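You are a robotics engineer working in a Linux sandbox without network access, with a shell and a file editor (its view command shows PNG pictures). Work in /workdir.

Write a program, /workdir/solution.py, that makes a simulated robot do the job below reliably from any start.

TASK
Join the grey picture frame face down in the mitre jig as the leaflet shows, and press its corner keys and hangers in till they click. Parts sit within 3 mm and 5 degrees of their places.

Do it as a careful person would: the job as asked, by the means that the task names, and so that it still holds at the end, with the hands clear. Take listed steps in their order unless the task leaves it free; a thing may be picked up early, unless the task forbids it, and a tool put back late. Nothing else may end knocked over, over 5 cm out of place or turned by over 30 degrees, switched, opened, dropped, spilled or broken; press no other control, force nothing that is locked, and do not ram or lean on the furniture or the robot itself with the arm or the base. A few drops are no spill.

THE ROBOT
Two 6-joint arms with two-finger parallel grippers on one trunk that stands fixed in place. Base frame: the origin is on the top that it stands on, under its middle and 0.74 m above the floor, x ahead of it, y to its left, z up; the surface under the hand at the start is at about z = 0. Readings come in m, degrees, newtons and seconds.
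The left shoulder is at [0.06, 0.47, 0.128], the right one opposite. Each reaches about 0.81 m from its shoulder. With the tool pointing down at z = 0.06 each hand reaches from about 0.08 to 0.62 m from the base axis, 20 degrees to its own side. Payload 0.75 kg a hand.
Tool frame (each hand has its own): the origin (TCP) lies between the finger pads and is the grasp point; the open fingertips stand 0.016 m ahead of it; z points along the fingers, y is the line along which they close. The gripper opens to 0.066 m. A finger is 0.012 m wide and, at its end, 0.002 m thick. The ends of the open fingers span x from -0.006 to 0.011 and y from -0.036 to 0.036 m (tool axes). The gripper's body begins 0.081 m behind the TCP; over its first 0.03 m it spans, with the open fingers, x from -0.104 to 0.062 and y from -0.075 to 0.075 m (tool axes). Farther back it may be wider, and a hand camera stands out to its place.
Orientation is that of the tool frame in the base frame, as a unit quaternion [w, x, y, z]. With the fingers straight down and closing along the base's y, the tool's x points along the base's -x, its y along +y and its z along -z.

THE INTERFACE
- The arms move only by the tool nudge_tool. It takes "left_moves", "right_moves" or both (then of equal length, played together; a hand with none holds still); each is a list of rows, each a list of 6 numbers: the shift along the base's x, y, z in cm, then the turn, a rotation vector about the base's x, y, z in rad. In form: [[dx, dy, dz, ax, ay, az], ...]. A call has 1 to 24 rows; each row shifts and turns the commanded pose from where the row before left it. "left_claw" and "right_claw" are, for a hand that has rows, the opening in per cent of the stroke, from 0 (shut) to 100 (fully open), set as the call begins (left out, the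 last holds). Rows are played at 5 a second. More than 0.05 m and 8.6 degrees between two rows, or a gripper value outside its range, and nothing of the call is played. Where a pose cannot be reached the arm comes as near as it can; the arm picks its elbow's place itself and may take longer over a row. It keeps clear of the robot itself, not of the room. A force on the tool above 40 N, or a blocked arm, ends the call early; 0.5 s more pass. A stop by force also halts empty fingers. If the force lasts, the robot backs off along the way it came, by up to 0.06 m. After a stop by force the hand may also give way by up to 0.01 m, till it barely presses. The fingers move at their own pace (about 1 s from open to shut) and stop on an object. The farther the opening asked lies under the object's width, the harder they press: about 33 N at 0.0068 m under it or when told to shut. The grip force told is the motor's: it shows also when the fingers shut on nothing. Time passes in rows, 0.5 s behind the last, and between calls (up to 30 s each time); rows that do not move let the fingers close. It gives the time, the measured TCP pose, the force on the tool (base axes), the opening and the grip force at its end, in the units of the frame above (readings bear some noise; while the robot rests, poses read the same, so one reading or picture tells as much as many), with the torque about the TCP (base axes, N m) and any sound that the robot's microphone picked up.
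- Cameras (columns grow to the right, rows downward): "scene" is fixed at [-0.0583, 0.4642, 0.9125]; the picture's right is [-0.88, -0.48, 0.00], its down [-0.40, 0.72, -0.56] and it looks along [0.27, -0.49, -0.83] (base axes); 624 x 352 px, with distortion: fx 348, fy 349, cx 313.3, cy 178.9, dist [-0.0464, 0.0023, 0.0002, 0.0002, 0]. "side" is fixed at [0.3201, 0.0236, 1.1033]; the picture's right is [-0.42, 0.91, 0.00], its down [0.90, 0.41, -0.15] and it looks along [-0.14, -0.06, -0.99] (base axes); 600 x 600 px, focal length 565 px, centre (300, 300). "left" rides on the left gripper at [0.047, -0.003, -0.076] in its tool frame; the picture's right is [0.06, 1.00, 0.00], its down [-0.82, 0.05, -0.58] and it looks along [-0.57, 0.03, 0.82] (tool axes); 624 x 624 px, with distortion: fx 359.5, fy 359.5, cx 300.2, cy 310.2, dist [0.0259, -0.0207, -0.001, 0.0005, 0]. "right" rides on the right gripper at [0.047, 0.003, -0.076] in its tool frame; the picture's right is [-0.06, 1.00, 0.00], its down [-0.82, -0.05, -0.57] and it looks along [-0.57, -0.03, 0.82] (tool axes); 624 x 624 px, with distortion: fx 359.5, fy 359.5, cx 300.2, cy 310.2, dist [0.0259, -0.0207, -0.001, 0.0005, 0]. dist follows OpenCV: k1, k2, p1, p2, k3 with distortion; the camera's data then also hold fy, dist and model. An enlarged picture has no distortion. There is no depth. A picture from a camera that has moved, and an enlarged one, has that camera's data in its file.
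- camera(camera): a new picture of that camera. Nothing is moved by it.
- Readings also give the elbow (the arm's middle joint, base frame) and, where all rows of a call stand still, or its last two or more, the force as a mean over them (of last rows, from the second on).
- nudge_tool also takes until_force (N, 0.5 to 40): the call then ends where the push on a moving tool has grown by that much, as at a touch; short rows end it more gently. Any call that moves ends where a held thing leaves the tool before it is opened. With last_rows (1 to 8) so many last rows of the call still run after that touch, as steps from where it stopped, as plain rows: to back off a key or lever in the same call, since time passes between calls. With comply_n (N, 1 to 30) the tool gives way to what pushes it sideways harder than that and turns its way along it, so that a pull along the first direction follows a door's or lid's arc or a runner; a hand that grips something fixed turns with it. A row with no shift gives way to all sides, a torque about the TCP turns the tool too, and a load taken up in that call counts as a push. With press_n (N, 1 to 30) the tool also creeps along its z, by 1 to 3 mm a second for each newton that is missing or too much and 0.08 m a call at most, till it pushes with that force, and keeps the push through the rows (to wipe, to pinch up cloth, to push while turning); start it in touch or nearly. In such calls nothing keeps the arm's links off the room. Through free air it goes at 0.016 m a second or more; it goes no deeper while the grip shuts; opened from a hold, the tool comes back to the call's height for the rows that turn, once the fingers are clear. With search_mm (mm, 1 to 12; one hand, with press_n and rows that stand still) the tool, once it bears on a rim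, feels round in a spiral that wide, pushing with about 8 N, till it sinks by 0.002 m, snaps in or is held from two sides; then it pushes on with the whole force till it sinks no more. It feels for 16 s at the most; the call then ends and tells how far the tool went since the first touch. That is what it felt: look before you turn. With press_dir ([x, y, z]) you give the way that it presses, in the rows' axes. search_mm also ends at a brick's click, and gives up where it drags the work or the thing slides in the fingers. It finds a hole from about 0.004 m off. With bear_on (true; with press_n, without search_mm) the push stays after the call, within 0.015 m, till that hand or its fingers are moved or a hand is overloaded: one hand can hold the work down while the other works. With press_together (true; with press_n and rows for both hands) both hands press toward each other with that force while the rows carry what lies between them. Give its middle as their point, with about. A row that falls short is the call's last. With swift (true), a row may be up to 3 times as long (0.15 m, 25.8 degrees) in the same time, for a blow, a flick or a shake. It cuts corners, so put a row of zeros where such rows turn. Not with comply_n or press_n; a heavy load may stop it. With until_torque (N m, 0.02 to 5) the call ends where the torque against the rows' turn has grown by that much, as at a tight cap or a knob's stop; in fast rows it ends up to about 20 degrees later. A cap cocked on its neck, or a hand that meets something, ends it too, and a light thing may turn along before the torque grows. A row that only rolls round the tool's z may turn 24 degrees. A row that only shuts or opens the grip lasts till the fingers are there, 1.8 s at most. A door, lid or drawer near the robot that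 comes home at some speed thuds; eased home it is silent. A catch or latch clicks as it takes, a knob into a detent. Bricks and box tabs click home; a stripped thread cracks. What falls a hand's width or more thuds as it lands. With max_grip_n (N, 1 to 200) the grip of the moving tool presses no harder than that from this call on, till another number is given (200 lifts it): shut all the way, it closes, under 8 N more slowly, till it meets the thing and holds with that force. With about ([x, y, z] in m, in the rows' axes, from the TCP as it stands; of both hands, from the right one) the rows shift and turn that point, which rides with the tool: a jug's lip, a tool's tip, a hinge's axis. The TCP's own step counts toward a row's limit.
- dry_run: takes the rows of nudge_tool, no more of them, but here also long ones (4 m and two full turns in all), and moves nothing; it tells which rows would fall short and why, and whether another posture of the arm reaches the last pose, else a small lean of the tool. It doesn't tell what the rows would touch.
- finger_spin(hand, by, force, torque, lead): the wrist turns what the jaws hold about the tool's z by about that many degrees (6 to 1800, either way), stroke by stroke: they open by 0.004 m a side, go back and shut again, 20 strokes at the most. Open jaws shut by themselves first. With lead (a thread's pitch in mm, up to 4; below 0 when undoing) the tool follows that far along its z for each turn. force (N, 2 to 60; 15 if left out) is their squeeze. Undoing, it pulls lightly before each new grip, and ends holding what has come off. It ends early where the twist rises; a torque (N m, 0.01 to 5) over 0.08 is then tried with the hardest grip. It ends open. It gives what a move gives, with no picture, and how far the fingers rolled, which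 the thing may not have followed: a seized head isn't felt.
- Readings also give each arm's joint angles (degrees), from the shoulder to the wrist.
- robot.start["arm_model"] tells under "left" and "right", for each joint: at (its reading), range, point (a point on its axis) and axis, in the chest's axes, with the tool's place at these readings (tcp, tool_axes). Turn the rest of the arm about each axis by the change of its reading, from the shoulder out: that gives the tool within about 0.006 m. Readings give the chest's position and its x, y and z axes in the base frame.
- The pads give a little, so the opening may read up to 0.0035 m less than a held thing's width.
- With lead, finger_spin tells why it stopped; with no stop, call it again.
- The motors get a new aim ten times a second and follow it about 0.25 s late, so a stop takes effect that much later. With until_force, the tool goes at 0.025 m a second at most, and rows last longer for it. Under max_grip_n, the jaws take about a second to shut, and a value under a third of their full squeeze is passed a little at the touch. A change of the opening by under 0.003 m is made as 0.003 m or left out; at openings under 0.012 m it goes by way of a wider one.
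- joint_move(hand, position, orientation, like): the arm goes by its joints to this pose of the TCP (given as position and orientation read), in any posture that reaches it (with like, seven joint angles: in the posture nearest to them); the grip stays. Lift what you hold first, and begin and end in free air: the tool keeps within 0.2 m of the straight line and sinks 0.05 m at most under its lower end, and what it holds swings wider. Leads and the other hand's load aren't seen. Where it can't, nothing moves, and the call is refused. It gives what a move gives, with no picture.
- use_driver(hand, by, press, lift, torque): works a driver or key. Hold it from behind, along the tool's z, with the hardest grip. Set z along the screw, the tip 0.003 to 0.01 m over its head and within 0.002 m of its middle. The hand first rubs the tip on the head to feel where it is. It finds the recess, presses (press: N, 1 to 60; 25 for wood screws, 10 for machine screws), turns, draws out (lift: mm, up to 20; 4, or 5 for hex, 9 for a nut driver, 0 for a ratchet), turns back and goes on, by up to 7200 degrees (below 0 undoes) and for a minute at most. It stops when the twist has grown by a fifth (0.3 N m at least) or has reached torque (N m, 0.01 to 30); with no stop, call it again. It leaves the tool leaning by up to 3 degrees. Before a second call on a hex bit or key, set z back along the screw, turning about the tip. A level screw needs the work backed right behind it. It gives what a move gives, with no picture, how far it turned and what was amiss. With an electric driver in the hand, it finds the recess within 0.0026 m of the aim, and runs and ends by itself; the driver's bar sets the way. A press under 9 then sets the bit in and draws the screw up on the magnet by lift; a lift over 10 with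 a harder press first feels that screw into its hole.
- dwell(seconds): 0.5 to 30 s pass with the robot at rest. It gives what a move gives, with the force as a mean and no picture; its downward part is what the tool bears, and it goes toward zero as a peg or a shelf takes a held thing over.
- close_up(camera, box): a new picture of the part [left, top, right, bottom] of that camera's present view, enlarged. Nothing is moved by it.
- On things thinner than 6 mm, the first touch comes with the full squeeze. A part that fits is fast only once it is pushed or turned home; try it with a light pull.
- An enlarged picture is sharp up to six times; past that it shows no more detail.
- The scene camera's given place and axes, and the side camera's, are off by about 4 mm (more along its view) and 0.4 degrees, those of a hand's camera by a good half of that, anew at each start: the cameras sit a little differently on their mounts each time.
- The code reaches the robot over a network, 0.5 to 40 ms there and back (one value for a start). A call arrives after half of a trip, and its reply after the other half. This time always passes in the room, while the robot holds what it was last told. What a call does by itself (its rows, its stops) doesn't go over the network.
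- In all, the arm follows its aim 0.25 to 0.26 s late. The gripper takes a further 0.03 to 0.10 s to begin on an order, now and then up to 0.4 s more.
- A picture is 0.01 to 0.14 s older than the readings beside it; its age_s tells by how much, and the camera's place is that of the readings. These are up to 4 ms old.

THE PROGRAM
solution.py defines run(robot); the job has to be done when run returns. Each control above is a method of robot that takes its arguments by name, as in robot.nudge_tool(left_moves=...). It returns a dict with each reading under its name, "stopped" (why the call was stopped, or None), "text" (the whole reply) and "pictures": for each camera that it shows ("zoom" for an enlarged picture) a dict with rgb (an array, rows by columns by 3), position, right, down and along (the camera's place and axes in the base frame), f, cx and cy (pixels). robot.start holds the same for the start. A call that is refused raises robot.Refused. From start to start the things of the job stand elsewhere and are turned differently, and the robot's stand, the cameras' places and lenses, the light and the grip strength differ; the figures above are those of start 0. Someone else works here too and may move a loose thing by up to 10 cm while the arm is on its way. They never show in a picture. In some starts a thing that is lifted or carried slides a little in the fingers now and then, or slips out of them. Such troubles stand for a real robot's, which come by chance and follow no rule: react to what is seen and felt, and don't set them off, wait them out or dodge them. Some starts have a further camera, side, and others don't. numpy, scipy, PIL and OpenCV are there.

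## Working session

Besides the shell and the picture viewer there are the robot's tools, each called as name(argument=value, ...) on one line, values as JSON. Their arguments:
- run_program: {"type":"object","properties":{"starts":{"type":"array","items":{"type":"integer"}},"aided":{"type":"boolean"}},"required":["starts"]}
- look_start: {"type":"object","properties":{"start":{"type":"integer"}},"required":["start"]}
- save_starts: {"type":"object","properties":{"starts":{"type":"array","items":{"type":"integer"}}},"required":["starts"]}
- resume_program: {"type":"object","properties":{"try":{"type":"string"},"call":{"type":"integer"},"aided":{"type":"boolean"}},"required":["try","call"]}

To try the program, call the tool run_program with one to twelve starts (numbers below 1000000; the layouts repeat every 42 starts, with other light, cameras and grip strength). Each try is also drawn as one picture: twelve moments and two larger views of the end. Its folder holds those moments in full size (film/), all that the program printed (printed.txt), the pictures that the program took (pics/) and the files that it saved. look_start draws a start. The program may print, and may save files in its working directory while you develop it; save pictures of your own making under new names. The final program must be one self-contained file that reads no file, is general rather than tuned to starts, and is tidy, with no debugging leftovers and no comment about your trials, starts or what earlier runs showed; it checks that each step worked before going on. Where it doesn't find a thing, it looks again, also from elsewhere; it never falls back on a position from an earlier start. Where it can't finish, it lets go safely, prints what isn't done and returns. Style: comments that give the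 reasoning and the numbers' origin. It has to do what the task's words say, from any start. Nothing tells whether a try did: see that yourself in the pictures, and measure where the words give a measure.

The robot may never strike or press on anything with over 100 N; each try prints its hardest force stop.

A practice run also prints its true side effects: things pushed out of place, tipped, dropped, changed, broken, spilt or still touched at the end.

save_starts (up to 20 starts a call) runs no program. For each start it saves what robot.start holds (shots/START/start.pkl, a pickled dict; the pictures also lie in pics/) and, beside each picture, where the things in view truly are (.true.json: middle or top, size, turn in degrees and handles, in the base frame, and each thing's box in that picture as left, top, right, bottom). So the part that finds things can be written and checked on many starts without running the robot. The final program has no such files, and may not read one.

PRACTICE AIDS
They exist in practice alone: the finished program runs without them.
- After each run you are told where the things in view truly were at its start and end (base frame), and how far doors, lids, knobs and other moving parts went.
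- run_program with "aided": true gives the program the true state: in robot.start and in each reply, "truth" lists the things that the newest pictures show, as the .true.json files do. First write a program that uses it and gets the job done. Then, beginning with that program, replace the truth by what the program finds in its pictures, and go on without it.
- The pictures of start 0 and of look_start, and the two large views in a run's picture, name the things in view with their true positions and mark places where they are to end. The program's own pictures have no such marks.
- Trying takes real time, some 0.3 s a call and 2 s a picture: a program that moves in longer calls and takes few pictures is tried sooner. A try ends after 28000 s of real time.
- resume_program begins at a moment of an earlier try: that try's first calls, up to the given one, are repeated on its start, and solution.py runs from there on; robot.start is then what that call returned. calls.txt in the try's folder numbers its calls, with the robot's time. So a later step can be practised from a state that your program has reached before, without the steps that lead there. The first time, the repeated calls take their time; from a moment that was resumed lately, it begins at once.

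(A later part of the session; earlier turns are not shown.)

View /workdir/dev/m.png

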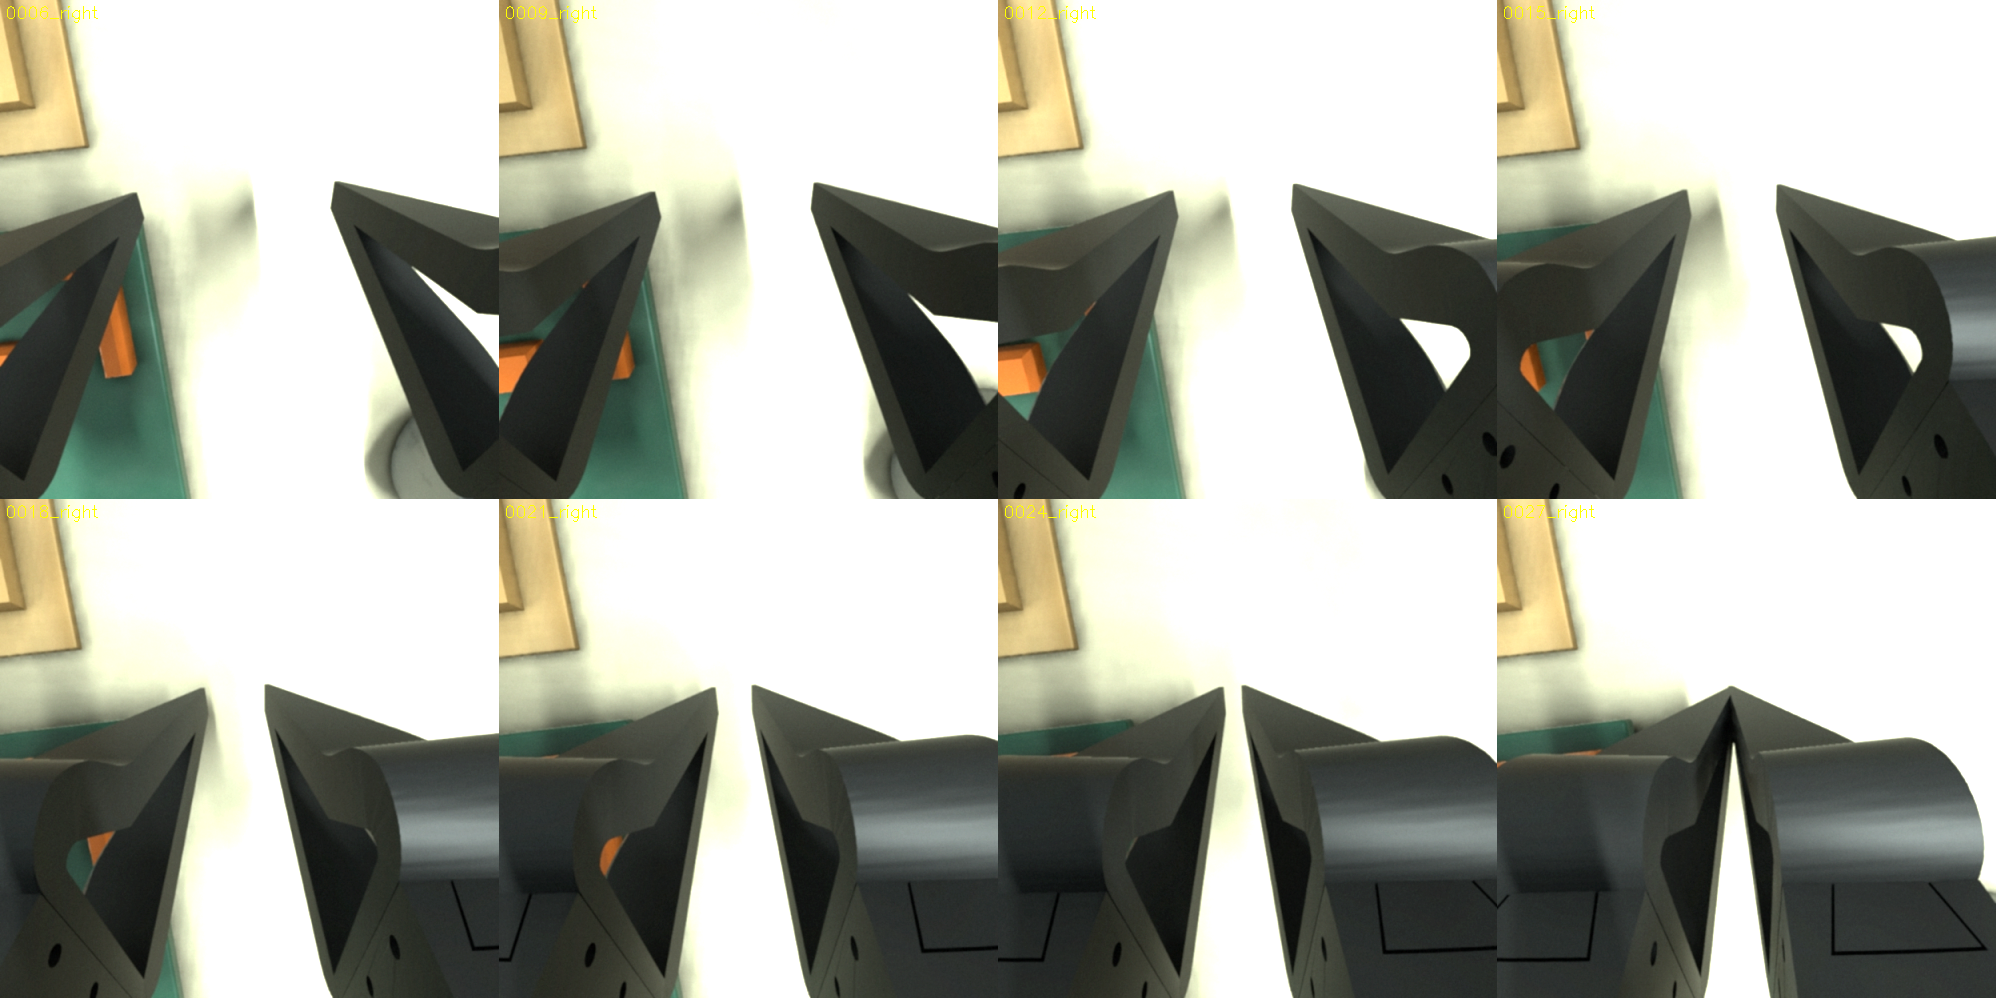

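View /workdir/dev/m2.png

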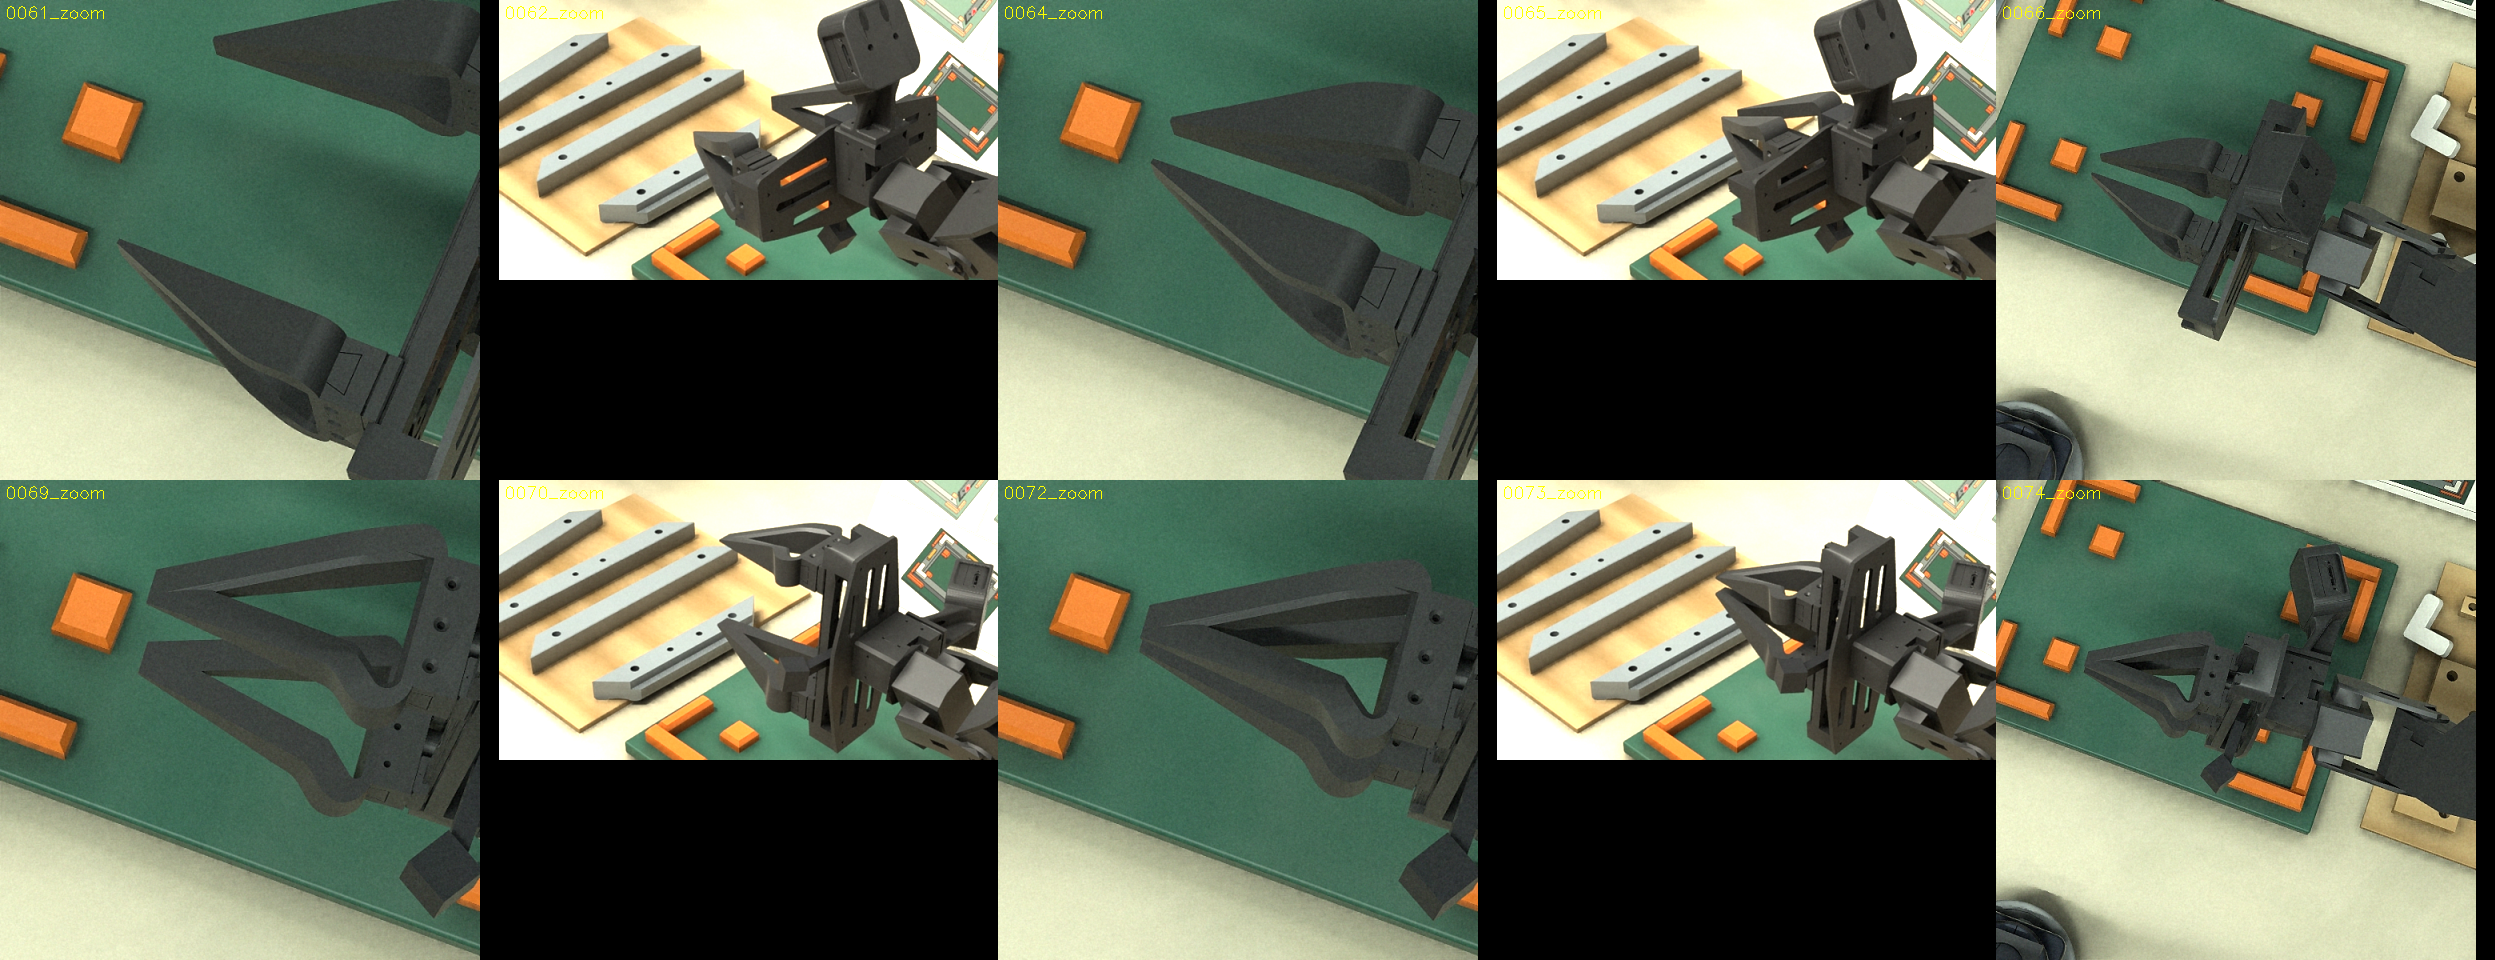

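```bash
cd /workdir; ls; ls src dev runs; wc -l src/*; cat src/10_geometry.py src/20_shapes.py
```

```text
dev
pics
runs
shots
solution.py
src
start0
dev:
__pycache__
dbg.py
jigviews.pkl
kin.pkl
lib0.py
m.png
m2.png
m3.png
mont.py
rect.py
s1.png
s2.png
sheet.py
t_jig.py
t_jig2.py
t_k4.py
t_kin.py
t_kin2.py
t_kin3.py
tab.py
tune.py

runs:
002_start1
005_start1
006_start1
007_start0
007_start2
007_start5
008_start9

src:
10_geometry.py
20_shapes.py
30_vision.py
40_arm.py
   73 src/10_geometry.py
   72 src/20_shapes.py
  131 src/30_vision.py
   32 src/40_arm.py
  308 total
import itertools

import cv2
import numpy as np
from scipy.spatial import ConvexHull
from scipy.spatial.transform import Rotation

MM = 1e-3
DEG = np.pi / 180
X, Y, Z = np.eye(3)


# ----------------------------------------------------------------------------- rigid motions
# A pose is a 4 x 4 matrix. A small change of it is (shift, rotation vector) in its own frame.

def unit(v):
    return v / np.linalg.norm(v, axis=-1, keepdims=True)


def rot(vector):
    return cv2.Rodrigues(np.asarray(vector, float))[0]


def rotvec(matrix):
    return Rotation.from_matrix(matrix[:3, :3]).as_rotvec()


def angle(matrix):
    return np.arccos(np.clip((np.trace(matrix[:3, :3]) - 1) / 2, -1, 1))


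def pose(position=(0, 0, 0), rotation=np.eye(3)):
    T = np.eye(4)
    T[:3, :3], T[:3, 3] = rotation, position
    return T


def inv(T):
    return pose(-T[:3, :3].T @ T[:3, 3], T[:3, :3].T)


def apply(T, points):
    return np.asarray(points) @ T[:3, :3].T + T[:3, 3]


def shifted(T, shift):
    return pose(T[:3, 3] + shift, T[:3, :3])


def motion(change):
    return pose(change[:3], rot(change[3:]))


def difference(T, reference):
    """The change that takes reference to T."""
    D = inv(reference) @ T
    return np.r_[D[:3, 3], rotvec(D)]


def skew(v):
    return np.array([[0, -v[2], v[1]], [v[2], 0, -v[0]], [-v[1], v[0], 0]])


def adjoint(T):
    """Carries a small change from T's own frame to the frame that T is given in."""
    R = T[:3, :3]
    return np.block([[R, skew(T[:3, 3]) @ R], [np.zeros((3, 3)), R]])


def spread(shift, turn, frame=np.eye(4)):
    """Covariance of a pose that is unsure by so much along and about the axes of frame."""
    A = adjoint(frame) * np.r_[np.ones(3) * shift, np.ones(3) * turn]
    return A @ A.T


# ----------------------------------------------------------------------------- shapes

class Shape:
    """A union of convex solids, with points strung along its edges for matching to pictures."""

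    def __init__(self, solids, spacing, holes=()):
        self.solids = [np.asarray(s, float) * MM for s in solids]
        planes, rows = [], []
        for index, corners in enumerate(self.solids):
            hull = ConvexHull(corners)
            planes.append(np.unique(hull.equations.round(7), axis=0))
            for i, j in ((i, j) for i, near in enumerate(hull.neighbors) for j in near if i < j):
                n1, n2 = hull.equations[[i, j], :3]
                if n1 @ n2 < 0.9999:
                    a, b = corners[np.intersect1d(hull.simplices[i], hull.simplices[j])]
                    count = max(1, round(np.linalg.norm(b - a) / (spacing * MM)))
                    rows += [[*(a + (b - a) * (k + 0.5) / count), *unit(b - a), *n1, *n2, index]
                             for k in range(count)]
        self.planes = np.vstack(planes)
        self.first = np.cumsum([0] + [len(p) for p in planes[:-1]])
        rows = np.array(rows)
        rows = rows[self._real_edges(rows)]
        for (x, y, z), radius in holes:
            rims = [[(x + radius * np.cos(a)) * MM, (y + radius * np.sin(a)) * MM, z * MM,
                     -np.sin(a), np.cos(a), 0, *Z, *Z, -1] for a in np.arange(20) * np.pi / 10]
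            rows = np.vstack([rows, rims])
        self.points, self.tangents, self.n1, self.n2 = np.split(rows[:, :12], 4, axis=1)
        self.solid = rows[:, 12].astype(int)
        # The facets that stand for a round surface show only where they form the outline.
        self.smooth = ((self.n1 * self.n2).sum(1) > np.cos(25 * DEG)) & (self.solid >= 0)

    def _real_edges(self, rows):
        """Drops edge points buried in another solid, and seams where two solids lie flush."""
        points, tangents, n1, n2 = np.split(rows[:, :12], 4, axis=1)
        keep = self.distance(points) > -0.01 * MM
        for own, other in ((n1, n2), (n2, n1)):
            onward = np.cross(tangents, own)
            beyond = points + 0.3 * MM * onward * np.sign((onward * other).sum(1))[:, None]
            keep &= ~((self.distance(beyond - 0.01 * MM * own) < 0)
                      & (self.distance(beyond + 0.01 * MM * own) > 0))
        twice = np.unique(points.round(5), axis=0, return_index=True)[1]
        return keep & np.isin(np.arange(len(rows)), twice)

    def distance(self, points):
        """Signed distance from the surface; beside an edge it errs on the near side."""
        heights = points @ self.planes[:, :3].T + self.planes[:, 3]
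        return np.maximum.reduceat(heights, self.first, axis=-1).min(-1)

    def hides(self, eye, points, margin=-0.05 * MM):
        """Which points have the shape, grown by margin, between themselves and the eye."""
        height = self.planes[:, :3] @ eye + self.planes[:, 3] - margin
        slope = (points - eye) @ self.planes[:, :3].T + 1e-12
        crossing = -height / slope
        enter = np.maximum.reduceat(np.where(slope < 0, crossing, 0), self.first, axis=1)
        leave = np.minimum.reduceat(np.where(slope > 0, crossing, 1), self.first, axis=1)
        return (np.maximum(enter, 0) < np.minimum(leave, 1)).any(1)


def box(x, y, z):
    return list(itertools.product(x, y, z))


def prism(outline, z):
    return [(x, y, h) for x, y in outline for h in z]


def turned(x, y, profile):
    """A round solid about a vertical line; profile lists (radius, z)."""
    return [(x + r * np.cos(a), y + r * np.sin(a), z)
            for r, z in profile for a in np.arange(16) * np.pi / 8]
```

```bash
cd /workdir; cat src/30_vision.py src/40_arm.py; cat dev/lib0.py dev/dbg.py dev/t_jig.py
```

```text
# ----------------------------------------------------------------------------- pictures

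class View:
    """A picture, freed of lens distortion."""

    def __init__(self, picture):
        rgb = picture["rgb"]
        self.f = picture["f"]
        self.centre = np.array([picture["cx"], picture["cy"]]) - 0.5
        self.valid = np.ones(rgb.shape[:2], np.uint8)
        if "dist" in picture:
            given, wanted = (np.array([[self.f, 0, self.centre[0]], [0, fy, self.centre[1]], [0, 0, 1]])
                             for fy in (picture["fy"], self.f))
            maps = cv2.initUndistortRectifyMap(given, np.asarray(picture["dist"]), None, wanted,
                                               rgb.shape[1::-1], cv2.CV_32FC1)
            rgb = cv2.remap(rgb, *maps, cv2.INTER_CUBIC, borderMode=cv2.BORDER_REPLICATE)
            self.valid = cv2.remap(self.valid, *maps, cv2.INTER_NEAREST)
        self.rgb = rgb
        axes = np.array([picture["right"], picture["down"], picture["along"]]).T
        self.pose = pose(picture["position"], Rotation.from_matrix(axes).as_matrix())
        # In logarithms a shadow only shifts the brightness, and a colour cast only the two hues.
        r, g, b = cv2.split(np.log(cv2.GaussianBlur(rgb.astype(np.float32), (0, 0), 0.7) + 8))
        self.tones = cv2.merge([(r + g + b) / 3, cv2.GaussianBlur(r - g, (0, 0), 0.7),
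                                cv2.GaussianBlur(g - b, (0, 0), 0.7)])

    def project(self, points):
        """Pixels of points given in the camera's frame."""
        return points[..., :2] / np.maximum(points[..., 2:], 1e-3) * self.f + self.centre

    def rays(self, pixels):
        flat = (np.asarray(pixels, float) - self.centre) / self.f
        return np.concatenate([flat, np.ones_like(flat[..., :1])], -1)

    def shows(self, pixels):
        return sample(self.valid, pixels[:, None], cv2.INTER_NEAREST)[:, 0] > 0


def sample(image, pixels, how=cv2.INTER_LINEAR, border=cv2.BORDER_CONSTANT):
    return cv2.remap(image, pixels.astype(np.float32), None, how, borderMode=border)


def visible_edges(view, shape, T, covers=(), outline=False):
    """The edge points of shape, at T in the camera's frame, that the picture should show.

    Gives their numbers, their pixels, and the edges' normals in the picture, pointing outward."""
    eye = inv(T)[:3, 3]
    sight = unit(eye - shape.points)
    f1, f2 = (sight * shape.n1).sum(1), (sight * shape.n2).sum(1)
    rim = f1 * f2 < 0
    index = np.flatnonzero((np.maximum(f1, f2) > 0.02) & (rim | ~(shape.smooth | outline)))
    if len(index):
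        points = apply(T, shape.points[index])
        index = index[(points[:, 2] > 0.02) & view.shows(view.project(points))]
    if len(index):
        index = index[~shape.hides(eye, shape.points[index])]
    for other, place in covers:
        if len(index):
            relative = inv(place) @ T
            index = index[~other.hides(apply(relative, eye), apply(relative, shape.points[index]))]
    across = unit(np.cross(shape.tangents[index], sight[index]))
    across *= np.where((across * (shape.n1 + shape.n2)[index]).sum(1) < 0, -1, 1)[:, None]
    if outline and len(index):
        beside = shape.points[index] + 0.4 * MM * across
        free = ~shape.hides(eye, eye + 2 * (beside - eye))
        index, across = index[free], across[free]
    pixels, ahead, outside = (view.project(apply(T, shape.points[index] + 1e-5 * step))
                              for step in (0, shape.tangents[index], across))
    normals = unit((ahead - pixels)[:, ::-1] * [1, -1] + 1e-12)
    normals *= np.where((normals * (outside - pixels)).sum(1) < 0, -1, 1)[:, None]
    return index, pixels, normals


def edge_candidates(view, pixels, normals, reach, mask):
    """Offsets and weights of the picture's edges along each normal.

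    With a mask, only steps from inside it to outside it count."""
    steps = np.arange(-reach - 1, reach + 2, dtype=float)
    line = pixels[:, None] + steps[:, None] * normals[:, None]
    sideways = (normals[:, ::-1] * [1, -1])[:, None]
    image = view.tones if mask is None else mask
    profile = sum(sample(image, line + s * sideways, border=cv2.BORDER_REPLICATE)
                  for s in (-1.5, 0, 1.5)) / 3
    slope = np.gradient(profile, axis=1)
    if mask is None:
        # Hue counts double: shadows have none. 0.012 a pixel is about three times the grain.
        strength = np.sqrt((slope ** 2) @ np.float32([1, 4, 4])) / 0.012
    else:
        strength = np.maximum(-slope, 0) / 0.02
    before, here, after = strength[:, :-2], strength[:, 1:-1], strength[:, 2:]
    peak = (here > before) & (here >= after) & (here > 1)
    peak &= sample(view.valid, line[:, 1:-1], cv2.INTER_NEAREST) > 0
    offsets = steps[1:-1] + 0.5 * (after - before) / np.maximum(2 * here - before - after, 1e-6) * peak
    weights = peak * here ** 2 / (here ** 2 + 9)
    best = np.argsort(-weights, axis=1)[:, :6]
    return np.take_along_axis(offsets, best, 1), np.take_along_axis(weights, best, 1)


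class Fit:
    """A shape's pose in the camera's frame, its covariance, and how well the edges agree."""

    def __init__(self, T, cov, score=0.0, count=0, info=np.zeros((6, 6))):
        self.T, self.cov, self.score, self.count, self.info = T, cov, score, count, info


def fit_edges(view, shape, prior, cov, widths=(4, 2, 1), covers=(), mask=None, start=None):
    """Moves shape from its prior pose onto the picture's edges, in ever narrower bands (pixels)."""
    T, stiffness = prior if start is None else start, np.linalg.inv(cov)
    for width in widths:
        index, pixels, normals = visible_edges(view, shape, T, covers, mask is not None)
        if len(index) < 8:
            return Fit(T, cov)
        offsets, weights = edge_candidates(view, pixels, normals, int(3 * width + 2), mask)
        points = shape.points[index]
        inside = apply(T, points)
        pull = np.c_[normals, -(normals * inside[:, :2]).sum(1) / inside[:, 2]] * view.f / inside[:, 2:]
        pull = pull @ T[:3, :3]
        J = np.c_[pull, np.cross(points, pull)]
        # Neighbouring points err alike, so all of them count as some sixty independent ones.
        trust = min(1, 60 / len(index)) / (0.25 + 0.1 * width ** 2)
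        away, change = difference(T, prior), np.zeros(6)
        for _ in range(6):
            match = weights * np.exp(-0.5 * ((offsets - (J @ change)[:, None]) / width) ** 2)
            total = match.sum(1) + 1e-9
            goal = (match * offsets).sum(1) / total
            weighted = J.T * (trust * total / (total + 0.15))
            info = weighted @ J
            change = np.linalg.solve(info + stiffness, weighted @ goal - stiffness @ away)
        T = T @ motion(change)
    return Fit(T, np.linalg.inv(info + stiffness), match.max(1).mean(), len(index), info)


# ----------------------------------------------------------------------------- the arm's geometry

class Chain:
    """The six joints of one arm, from the description that the robot gives of itself."""

    def __init__(self, start, side):
        model = start["arm_model"][side]
        self.used = [i for i, axis in enumerate(model["axis"]) if any(axis)]
        chest = pose(start["chest position"], np.array(start["chest axes"]).T)
        self.at = np.array(model["at"])[self.used] * DEG
        self.limits = np.array(model["range"])[self.used] * DEG
        self.points = apply(chest, np.array(model["point"])[self.used])
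        self.axes = unit(np.array(model["axis"])[self.used] @ chest[:3, :3].T)
        self.tool = chest @ pose(model["tcp"], rot(rotvec(np.array(model["tool_axes"]).T)))

    def forward(self, q):
        """The tool's pose at joint angles q, with a point on each joint's axis and that axis."""
        T, points, axes = np.eye(4), [], []
        for point, axis, change in zip(self.points, self.axes, q - self.at):
            points.append(apply(T, point))
            axes.append(T[:3, :3] @ axis)
            R = rot(axis * change)
            T = T @ pose(point - R @ point, R)
        return T @ self.tool, np.array(points), np.array(axes)

    def jacobian(self, q):
        """The tool's pose, and its change (in its own frame) for a turn of each joint."""
        T, points, axes = self.forward(q)
        R = T[:3, :3]
        return T, np.c_[np.cross(axes, T[:3, 3] - points) @ R, axes @ R].T
import numpy as np, json, pickle
from scipy.spatial.transform import Rotation as Rot
R0=np.diag([-1.,1,-1])
def rv(v): return Rot.from_rotvec(v).as_matrix()
def lg(R): return Rot.from_matrix(R).as_rotvec()
def Rz(d): return rv([0,0,np.radians(d)])
def Ry(d): return rv([0,np.radians(d),0])
def Rx(d): return rv([np.radians(d),0,0])
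def q2R(q): return Rot.from_quat([q[1],q[2],q[3],q[0]]).as_matrix()
class Rec:
    def __init__(s,robot):
        s.r=robot; s.n=0; s.last=robot.start; s.f=open('log.jsonl','w'); s.w('start',{},robot.start)
        s.cmd={h:s.pose(h) for h in('left','right')}
    def w(s,name,kw,r):
        d={k:v for k,v in r.items() if k not in('pictures',)}
        s.f.write(json.dumps(dict(n=s.n,name=name,kw=kw,r=d,cmd=getattr(s,'cmd',None)),default=lambda o:o.tolist())+'\n'); s.f.flush()
    def call(s,name,**kw):
        r=getattr(s.r,name)(**kw); s.n+=1; s.w(name,kw,r)
        if 'left_position' in r: s.last=r
        return r
    def pose(s,h): return np.array(s.last[h+'_position']),q2R(s.last[h+'_orientation'])
    def go(s,h,p,R=None,claw=None,step=0.03,hold=2,**kw):
        p0,Rc=s.cmd[h]; R=Rc if R is None else R; p=np.array(p,float)
        d=p-p0; w=lg(R@Rc.T)
        n=int(max(1,np.ceil(np.linalg.norm(d)/step),np.ceil(np.linalg.norm(w)/0.13)))
        rows=[[*map(float,d/n*100),*map(float,w/n)]]*n+[[0.]*6]*hold
        s.cmd[h]=(p,R)
        while rows:
            a={h+'_moves':rows[:24]}; rows=rows[24:]
            if claw is not None: a[h+'_claw']=claw
            r=s.call('nudge_tool',**a,**kw)
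            if r['stopped']: print('STOP',r['stopped']); break
        pm,Rm=s.pose(h)
        say(s.n,h,'cmd',np.round(p*1e3,1),'err',np.round((pm-p)*1e3,1),np.round(np.degrees(lg(Rm@R.T)),2),'F',s.last[h+'_contact_force'],'op',s.last[h+'_opening'],'t',s.last['time_s'])
        return r
    def pic(s,c): return s.call('camera',camera=c)['pictures'][c]
    def zoom(s,c,box): return s.call('close_up',camera=c,box=[int(b) for b in box])['pictures']['zoom']
    def zoom_at(s,c,P,half):
        p=s.r.start['pictures'][c]
        q=np.array([p['right'],p['down'],p['along']])@(np.array(P)-p['position']); u=q[:2]/q[2]*p['f']+[p['cx'],p['cy']]
        return s.zoom(c,[u[0]-half,u[1]-half,u[0]+half,u[1]+half])
import cv2,os
def _pic(s,name,r):
    for c,p in r['pictures'].items():
        os.makedirs('my',exist_ok=True)
        cv2.imwrite(f'my/{s.n:04d}_{c}.png',p['rgb'][:,:,::-1],[cv2.IMWRITE_PNG_COMPRESSION,1]); json.dump({k:v for k,v in p.items() if k!='rgb'},open(f'my/{s.n:04d}_{c}.json','w'),default=lambda o:o.tolist())
_w=Rec.w
def w(s,name,kw,r): _w(s,name,kw,r); _pic(s,name,r)
Rec.w=w
def say(*a):
    with open('say.txt','a') as f: print(*a,file=f)
import json,cv2,numpy as np,glob,os
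def loadpic(f):
    p=json.load(open(f[:-4]+'.json')); p={k:(np.array(v) if isinstance(v,list) else v) for k,v in p.items()}
    p['rgb']=cv2.imread(f)[:,:,::-1].copy(); return p
def source(upto=99):
    return ''.join(open(f).read() for f in sorted(glob.glob('/workdir/src/*.py')) if int(os.path.basename(f)[:2])<=upto)
def draw(ns,view,items,sc=1,crop=None,gain=1.3,text=''):
    im=np.clip(view.rgb[:,:,::-1]*gain,0,255).astype('u1')
    x0,y0=0,0
    if crop is not None:
        x0,y0,x1,y1=[int(c) for c in crop]; im=cv2.copyMakeBorder(im,400,400,400,400,0)[y0+400:y1+400,x0+400:x1+400]
    im=cv2.resize(im,None,fx=sc,fy=sc,interpolation=cv2.INTER_CUBIC)
    cols=[(0,0,255),(255,0,255),(255,255,0),(0,255,0),(0,255,255),(255,0,0)]
    for k,it in enumerate(items):
        shape,T=it[:2]; cov=it[2] if len(it)>2 else ()
        idx,px,n=ns['visible_edges'](view,shape,T,cov)
        for u in (px-[x0,y0]+0.5)*sc-0.5: cv2.circle(im,(int(round(u[0]*16)),int(round(u[1]*16))),10,cols[k%6],-1,cv2.LINE_AA,4)
    if text: cv2.putText(im,text,(4,16),0,0.5,(0,255,255),1)
    return im
def sheet(ims,n,out='/workdir/dev/m.png'):
    H=max(i.shape[0] for i in ims);W=max(i.shape[1] for i in ims)
    ims=[cv2.copyMakeBorder(i,0,H-i.shape[0],0,W-i.shape[1],0) for i in ims]
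    while len(ims)%n: ims.append(ims[0]*0)
    cv2.imwrite(out,np.vstack([np.hstack(ims[i:i+n]) for i in range(0,len(ims),n)]))
import sys; sys.path.insert(0,'/workdir/dev')
from dbg import *
exec(source(30)); np.set_printoptions(precision=2,suppress=True,linewidth=170)
def jig(p,plate=True):
    def stop(x,y,top):
        x,y=sorted(x),sorted(y); c=p['c']
        return box(x,y,(p['z0'],top-p['ch']))+box((x[0]+c,x[1]-c),(y[0]+c,y[1]-c),(top,))
    S=[]
    for a,b in itertools.product((1,-1),(1,-1)):
        g,w,l,h,s=p['g'],p['w'],p['l'],p['h'],p['s']
        S.append(stop((a*(90+g),a*(90+g+w)),(b*(120+g-l),b*(120+g+w)),p['zf']))
        S.append(stop((a*(90+g-l),a*(90+g)),(b*(120+g),b*(120+g+w)),p['zf']))
        S.append(stop((a*(62-h-s),a*(62-h)),(b*(92-h-s),b*(92-h)),p['zb']))
    if plate: S.append(box((-115,115),(-145,145),(0,p['z0'])))
    return Shape(S,3)
P=dict(c=2.5,ch=5,z0=12,g=0.5,w=12,l=50,h=0.5,s=22,zf=27,zb=23)
if __name__=='__main__':
  import time,pickle
  d='/workdir/runs/006_start1/pics/'
  J=pose((0.29,0.07,0)); O=jig(P,False); F=jig(P); ims=[]; out=[]
  for n in('013','016','018','020','022','025','027','031','033','045','116'):
    v=View(loadpic(d+n+'_left.png')); T0=inv(v.pose)@J
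    v.valid[cv2.dilate((v.tones[...,0]<np.log(33)).astype('u1'),np.ones((7,7)))>0]=0
    mask=cv2.GaussianBlur(((v.tones[...,1]>0.35)).astype('f4'),(0,0),1.5)
    cov=spread(0.01,4*DEG,inv(T0)@pose((0,0,0.09)))
    t=time.time()
    f=fit_edges(v,O,T0,cov,(20,20,10,5,3,2),mask=mask); f=fit_edges(v,F,T0,cov,(2,1,1),start=f.T)
    C=J@inv(f.T); e=C@pose((0,0,.09))@inv(v.pose@pose((0,0,.09)))
    print(n,round(f.score,2),f.count,'cam err',(C[:3,3]-v.pose[:3,3])/MM,'tcp err',(apply(C,[0,0,.09])-apply(v.pose,[0,0,.09]))/MM,rotvec(e)/DEG,round(time.time()-t,2))
    ims.append(draw(globals(),v,[(F,f.T)],text=n)); out.append((v,f.T))
  sheet(ims[:6],3)
  for n in ('004','005','006','007','008','009','010','011'):
    v=View(loadpic(d+n+'_zoom.png')); T0=inv(v.pose)@J
    mask=cv2.GaussianBlur(((v.tones[...,1]>0.35)).astype('f4'),(0,0),1.5)
    cov=spread(0.008,.6*DEG,inv(T0))
    f=fit_edges(v,O,T0,cov,(20,20,10,5,3,2),mask=mask); f=fit_edges(v,F,T0,cov,(2,1,1),start=f.T); print(n,f.score,difference(f.T,T0)*1e3); out.append((v,f.T))
  pickle.dump([(vars(v),T) for v,T in out],open('/workdir/dev/jigviews.pkl','wb'))
```

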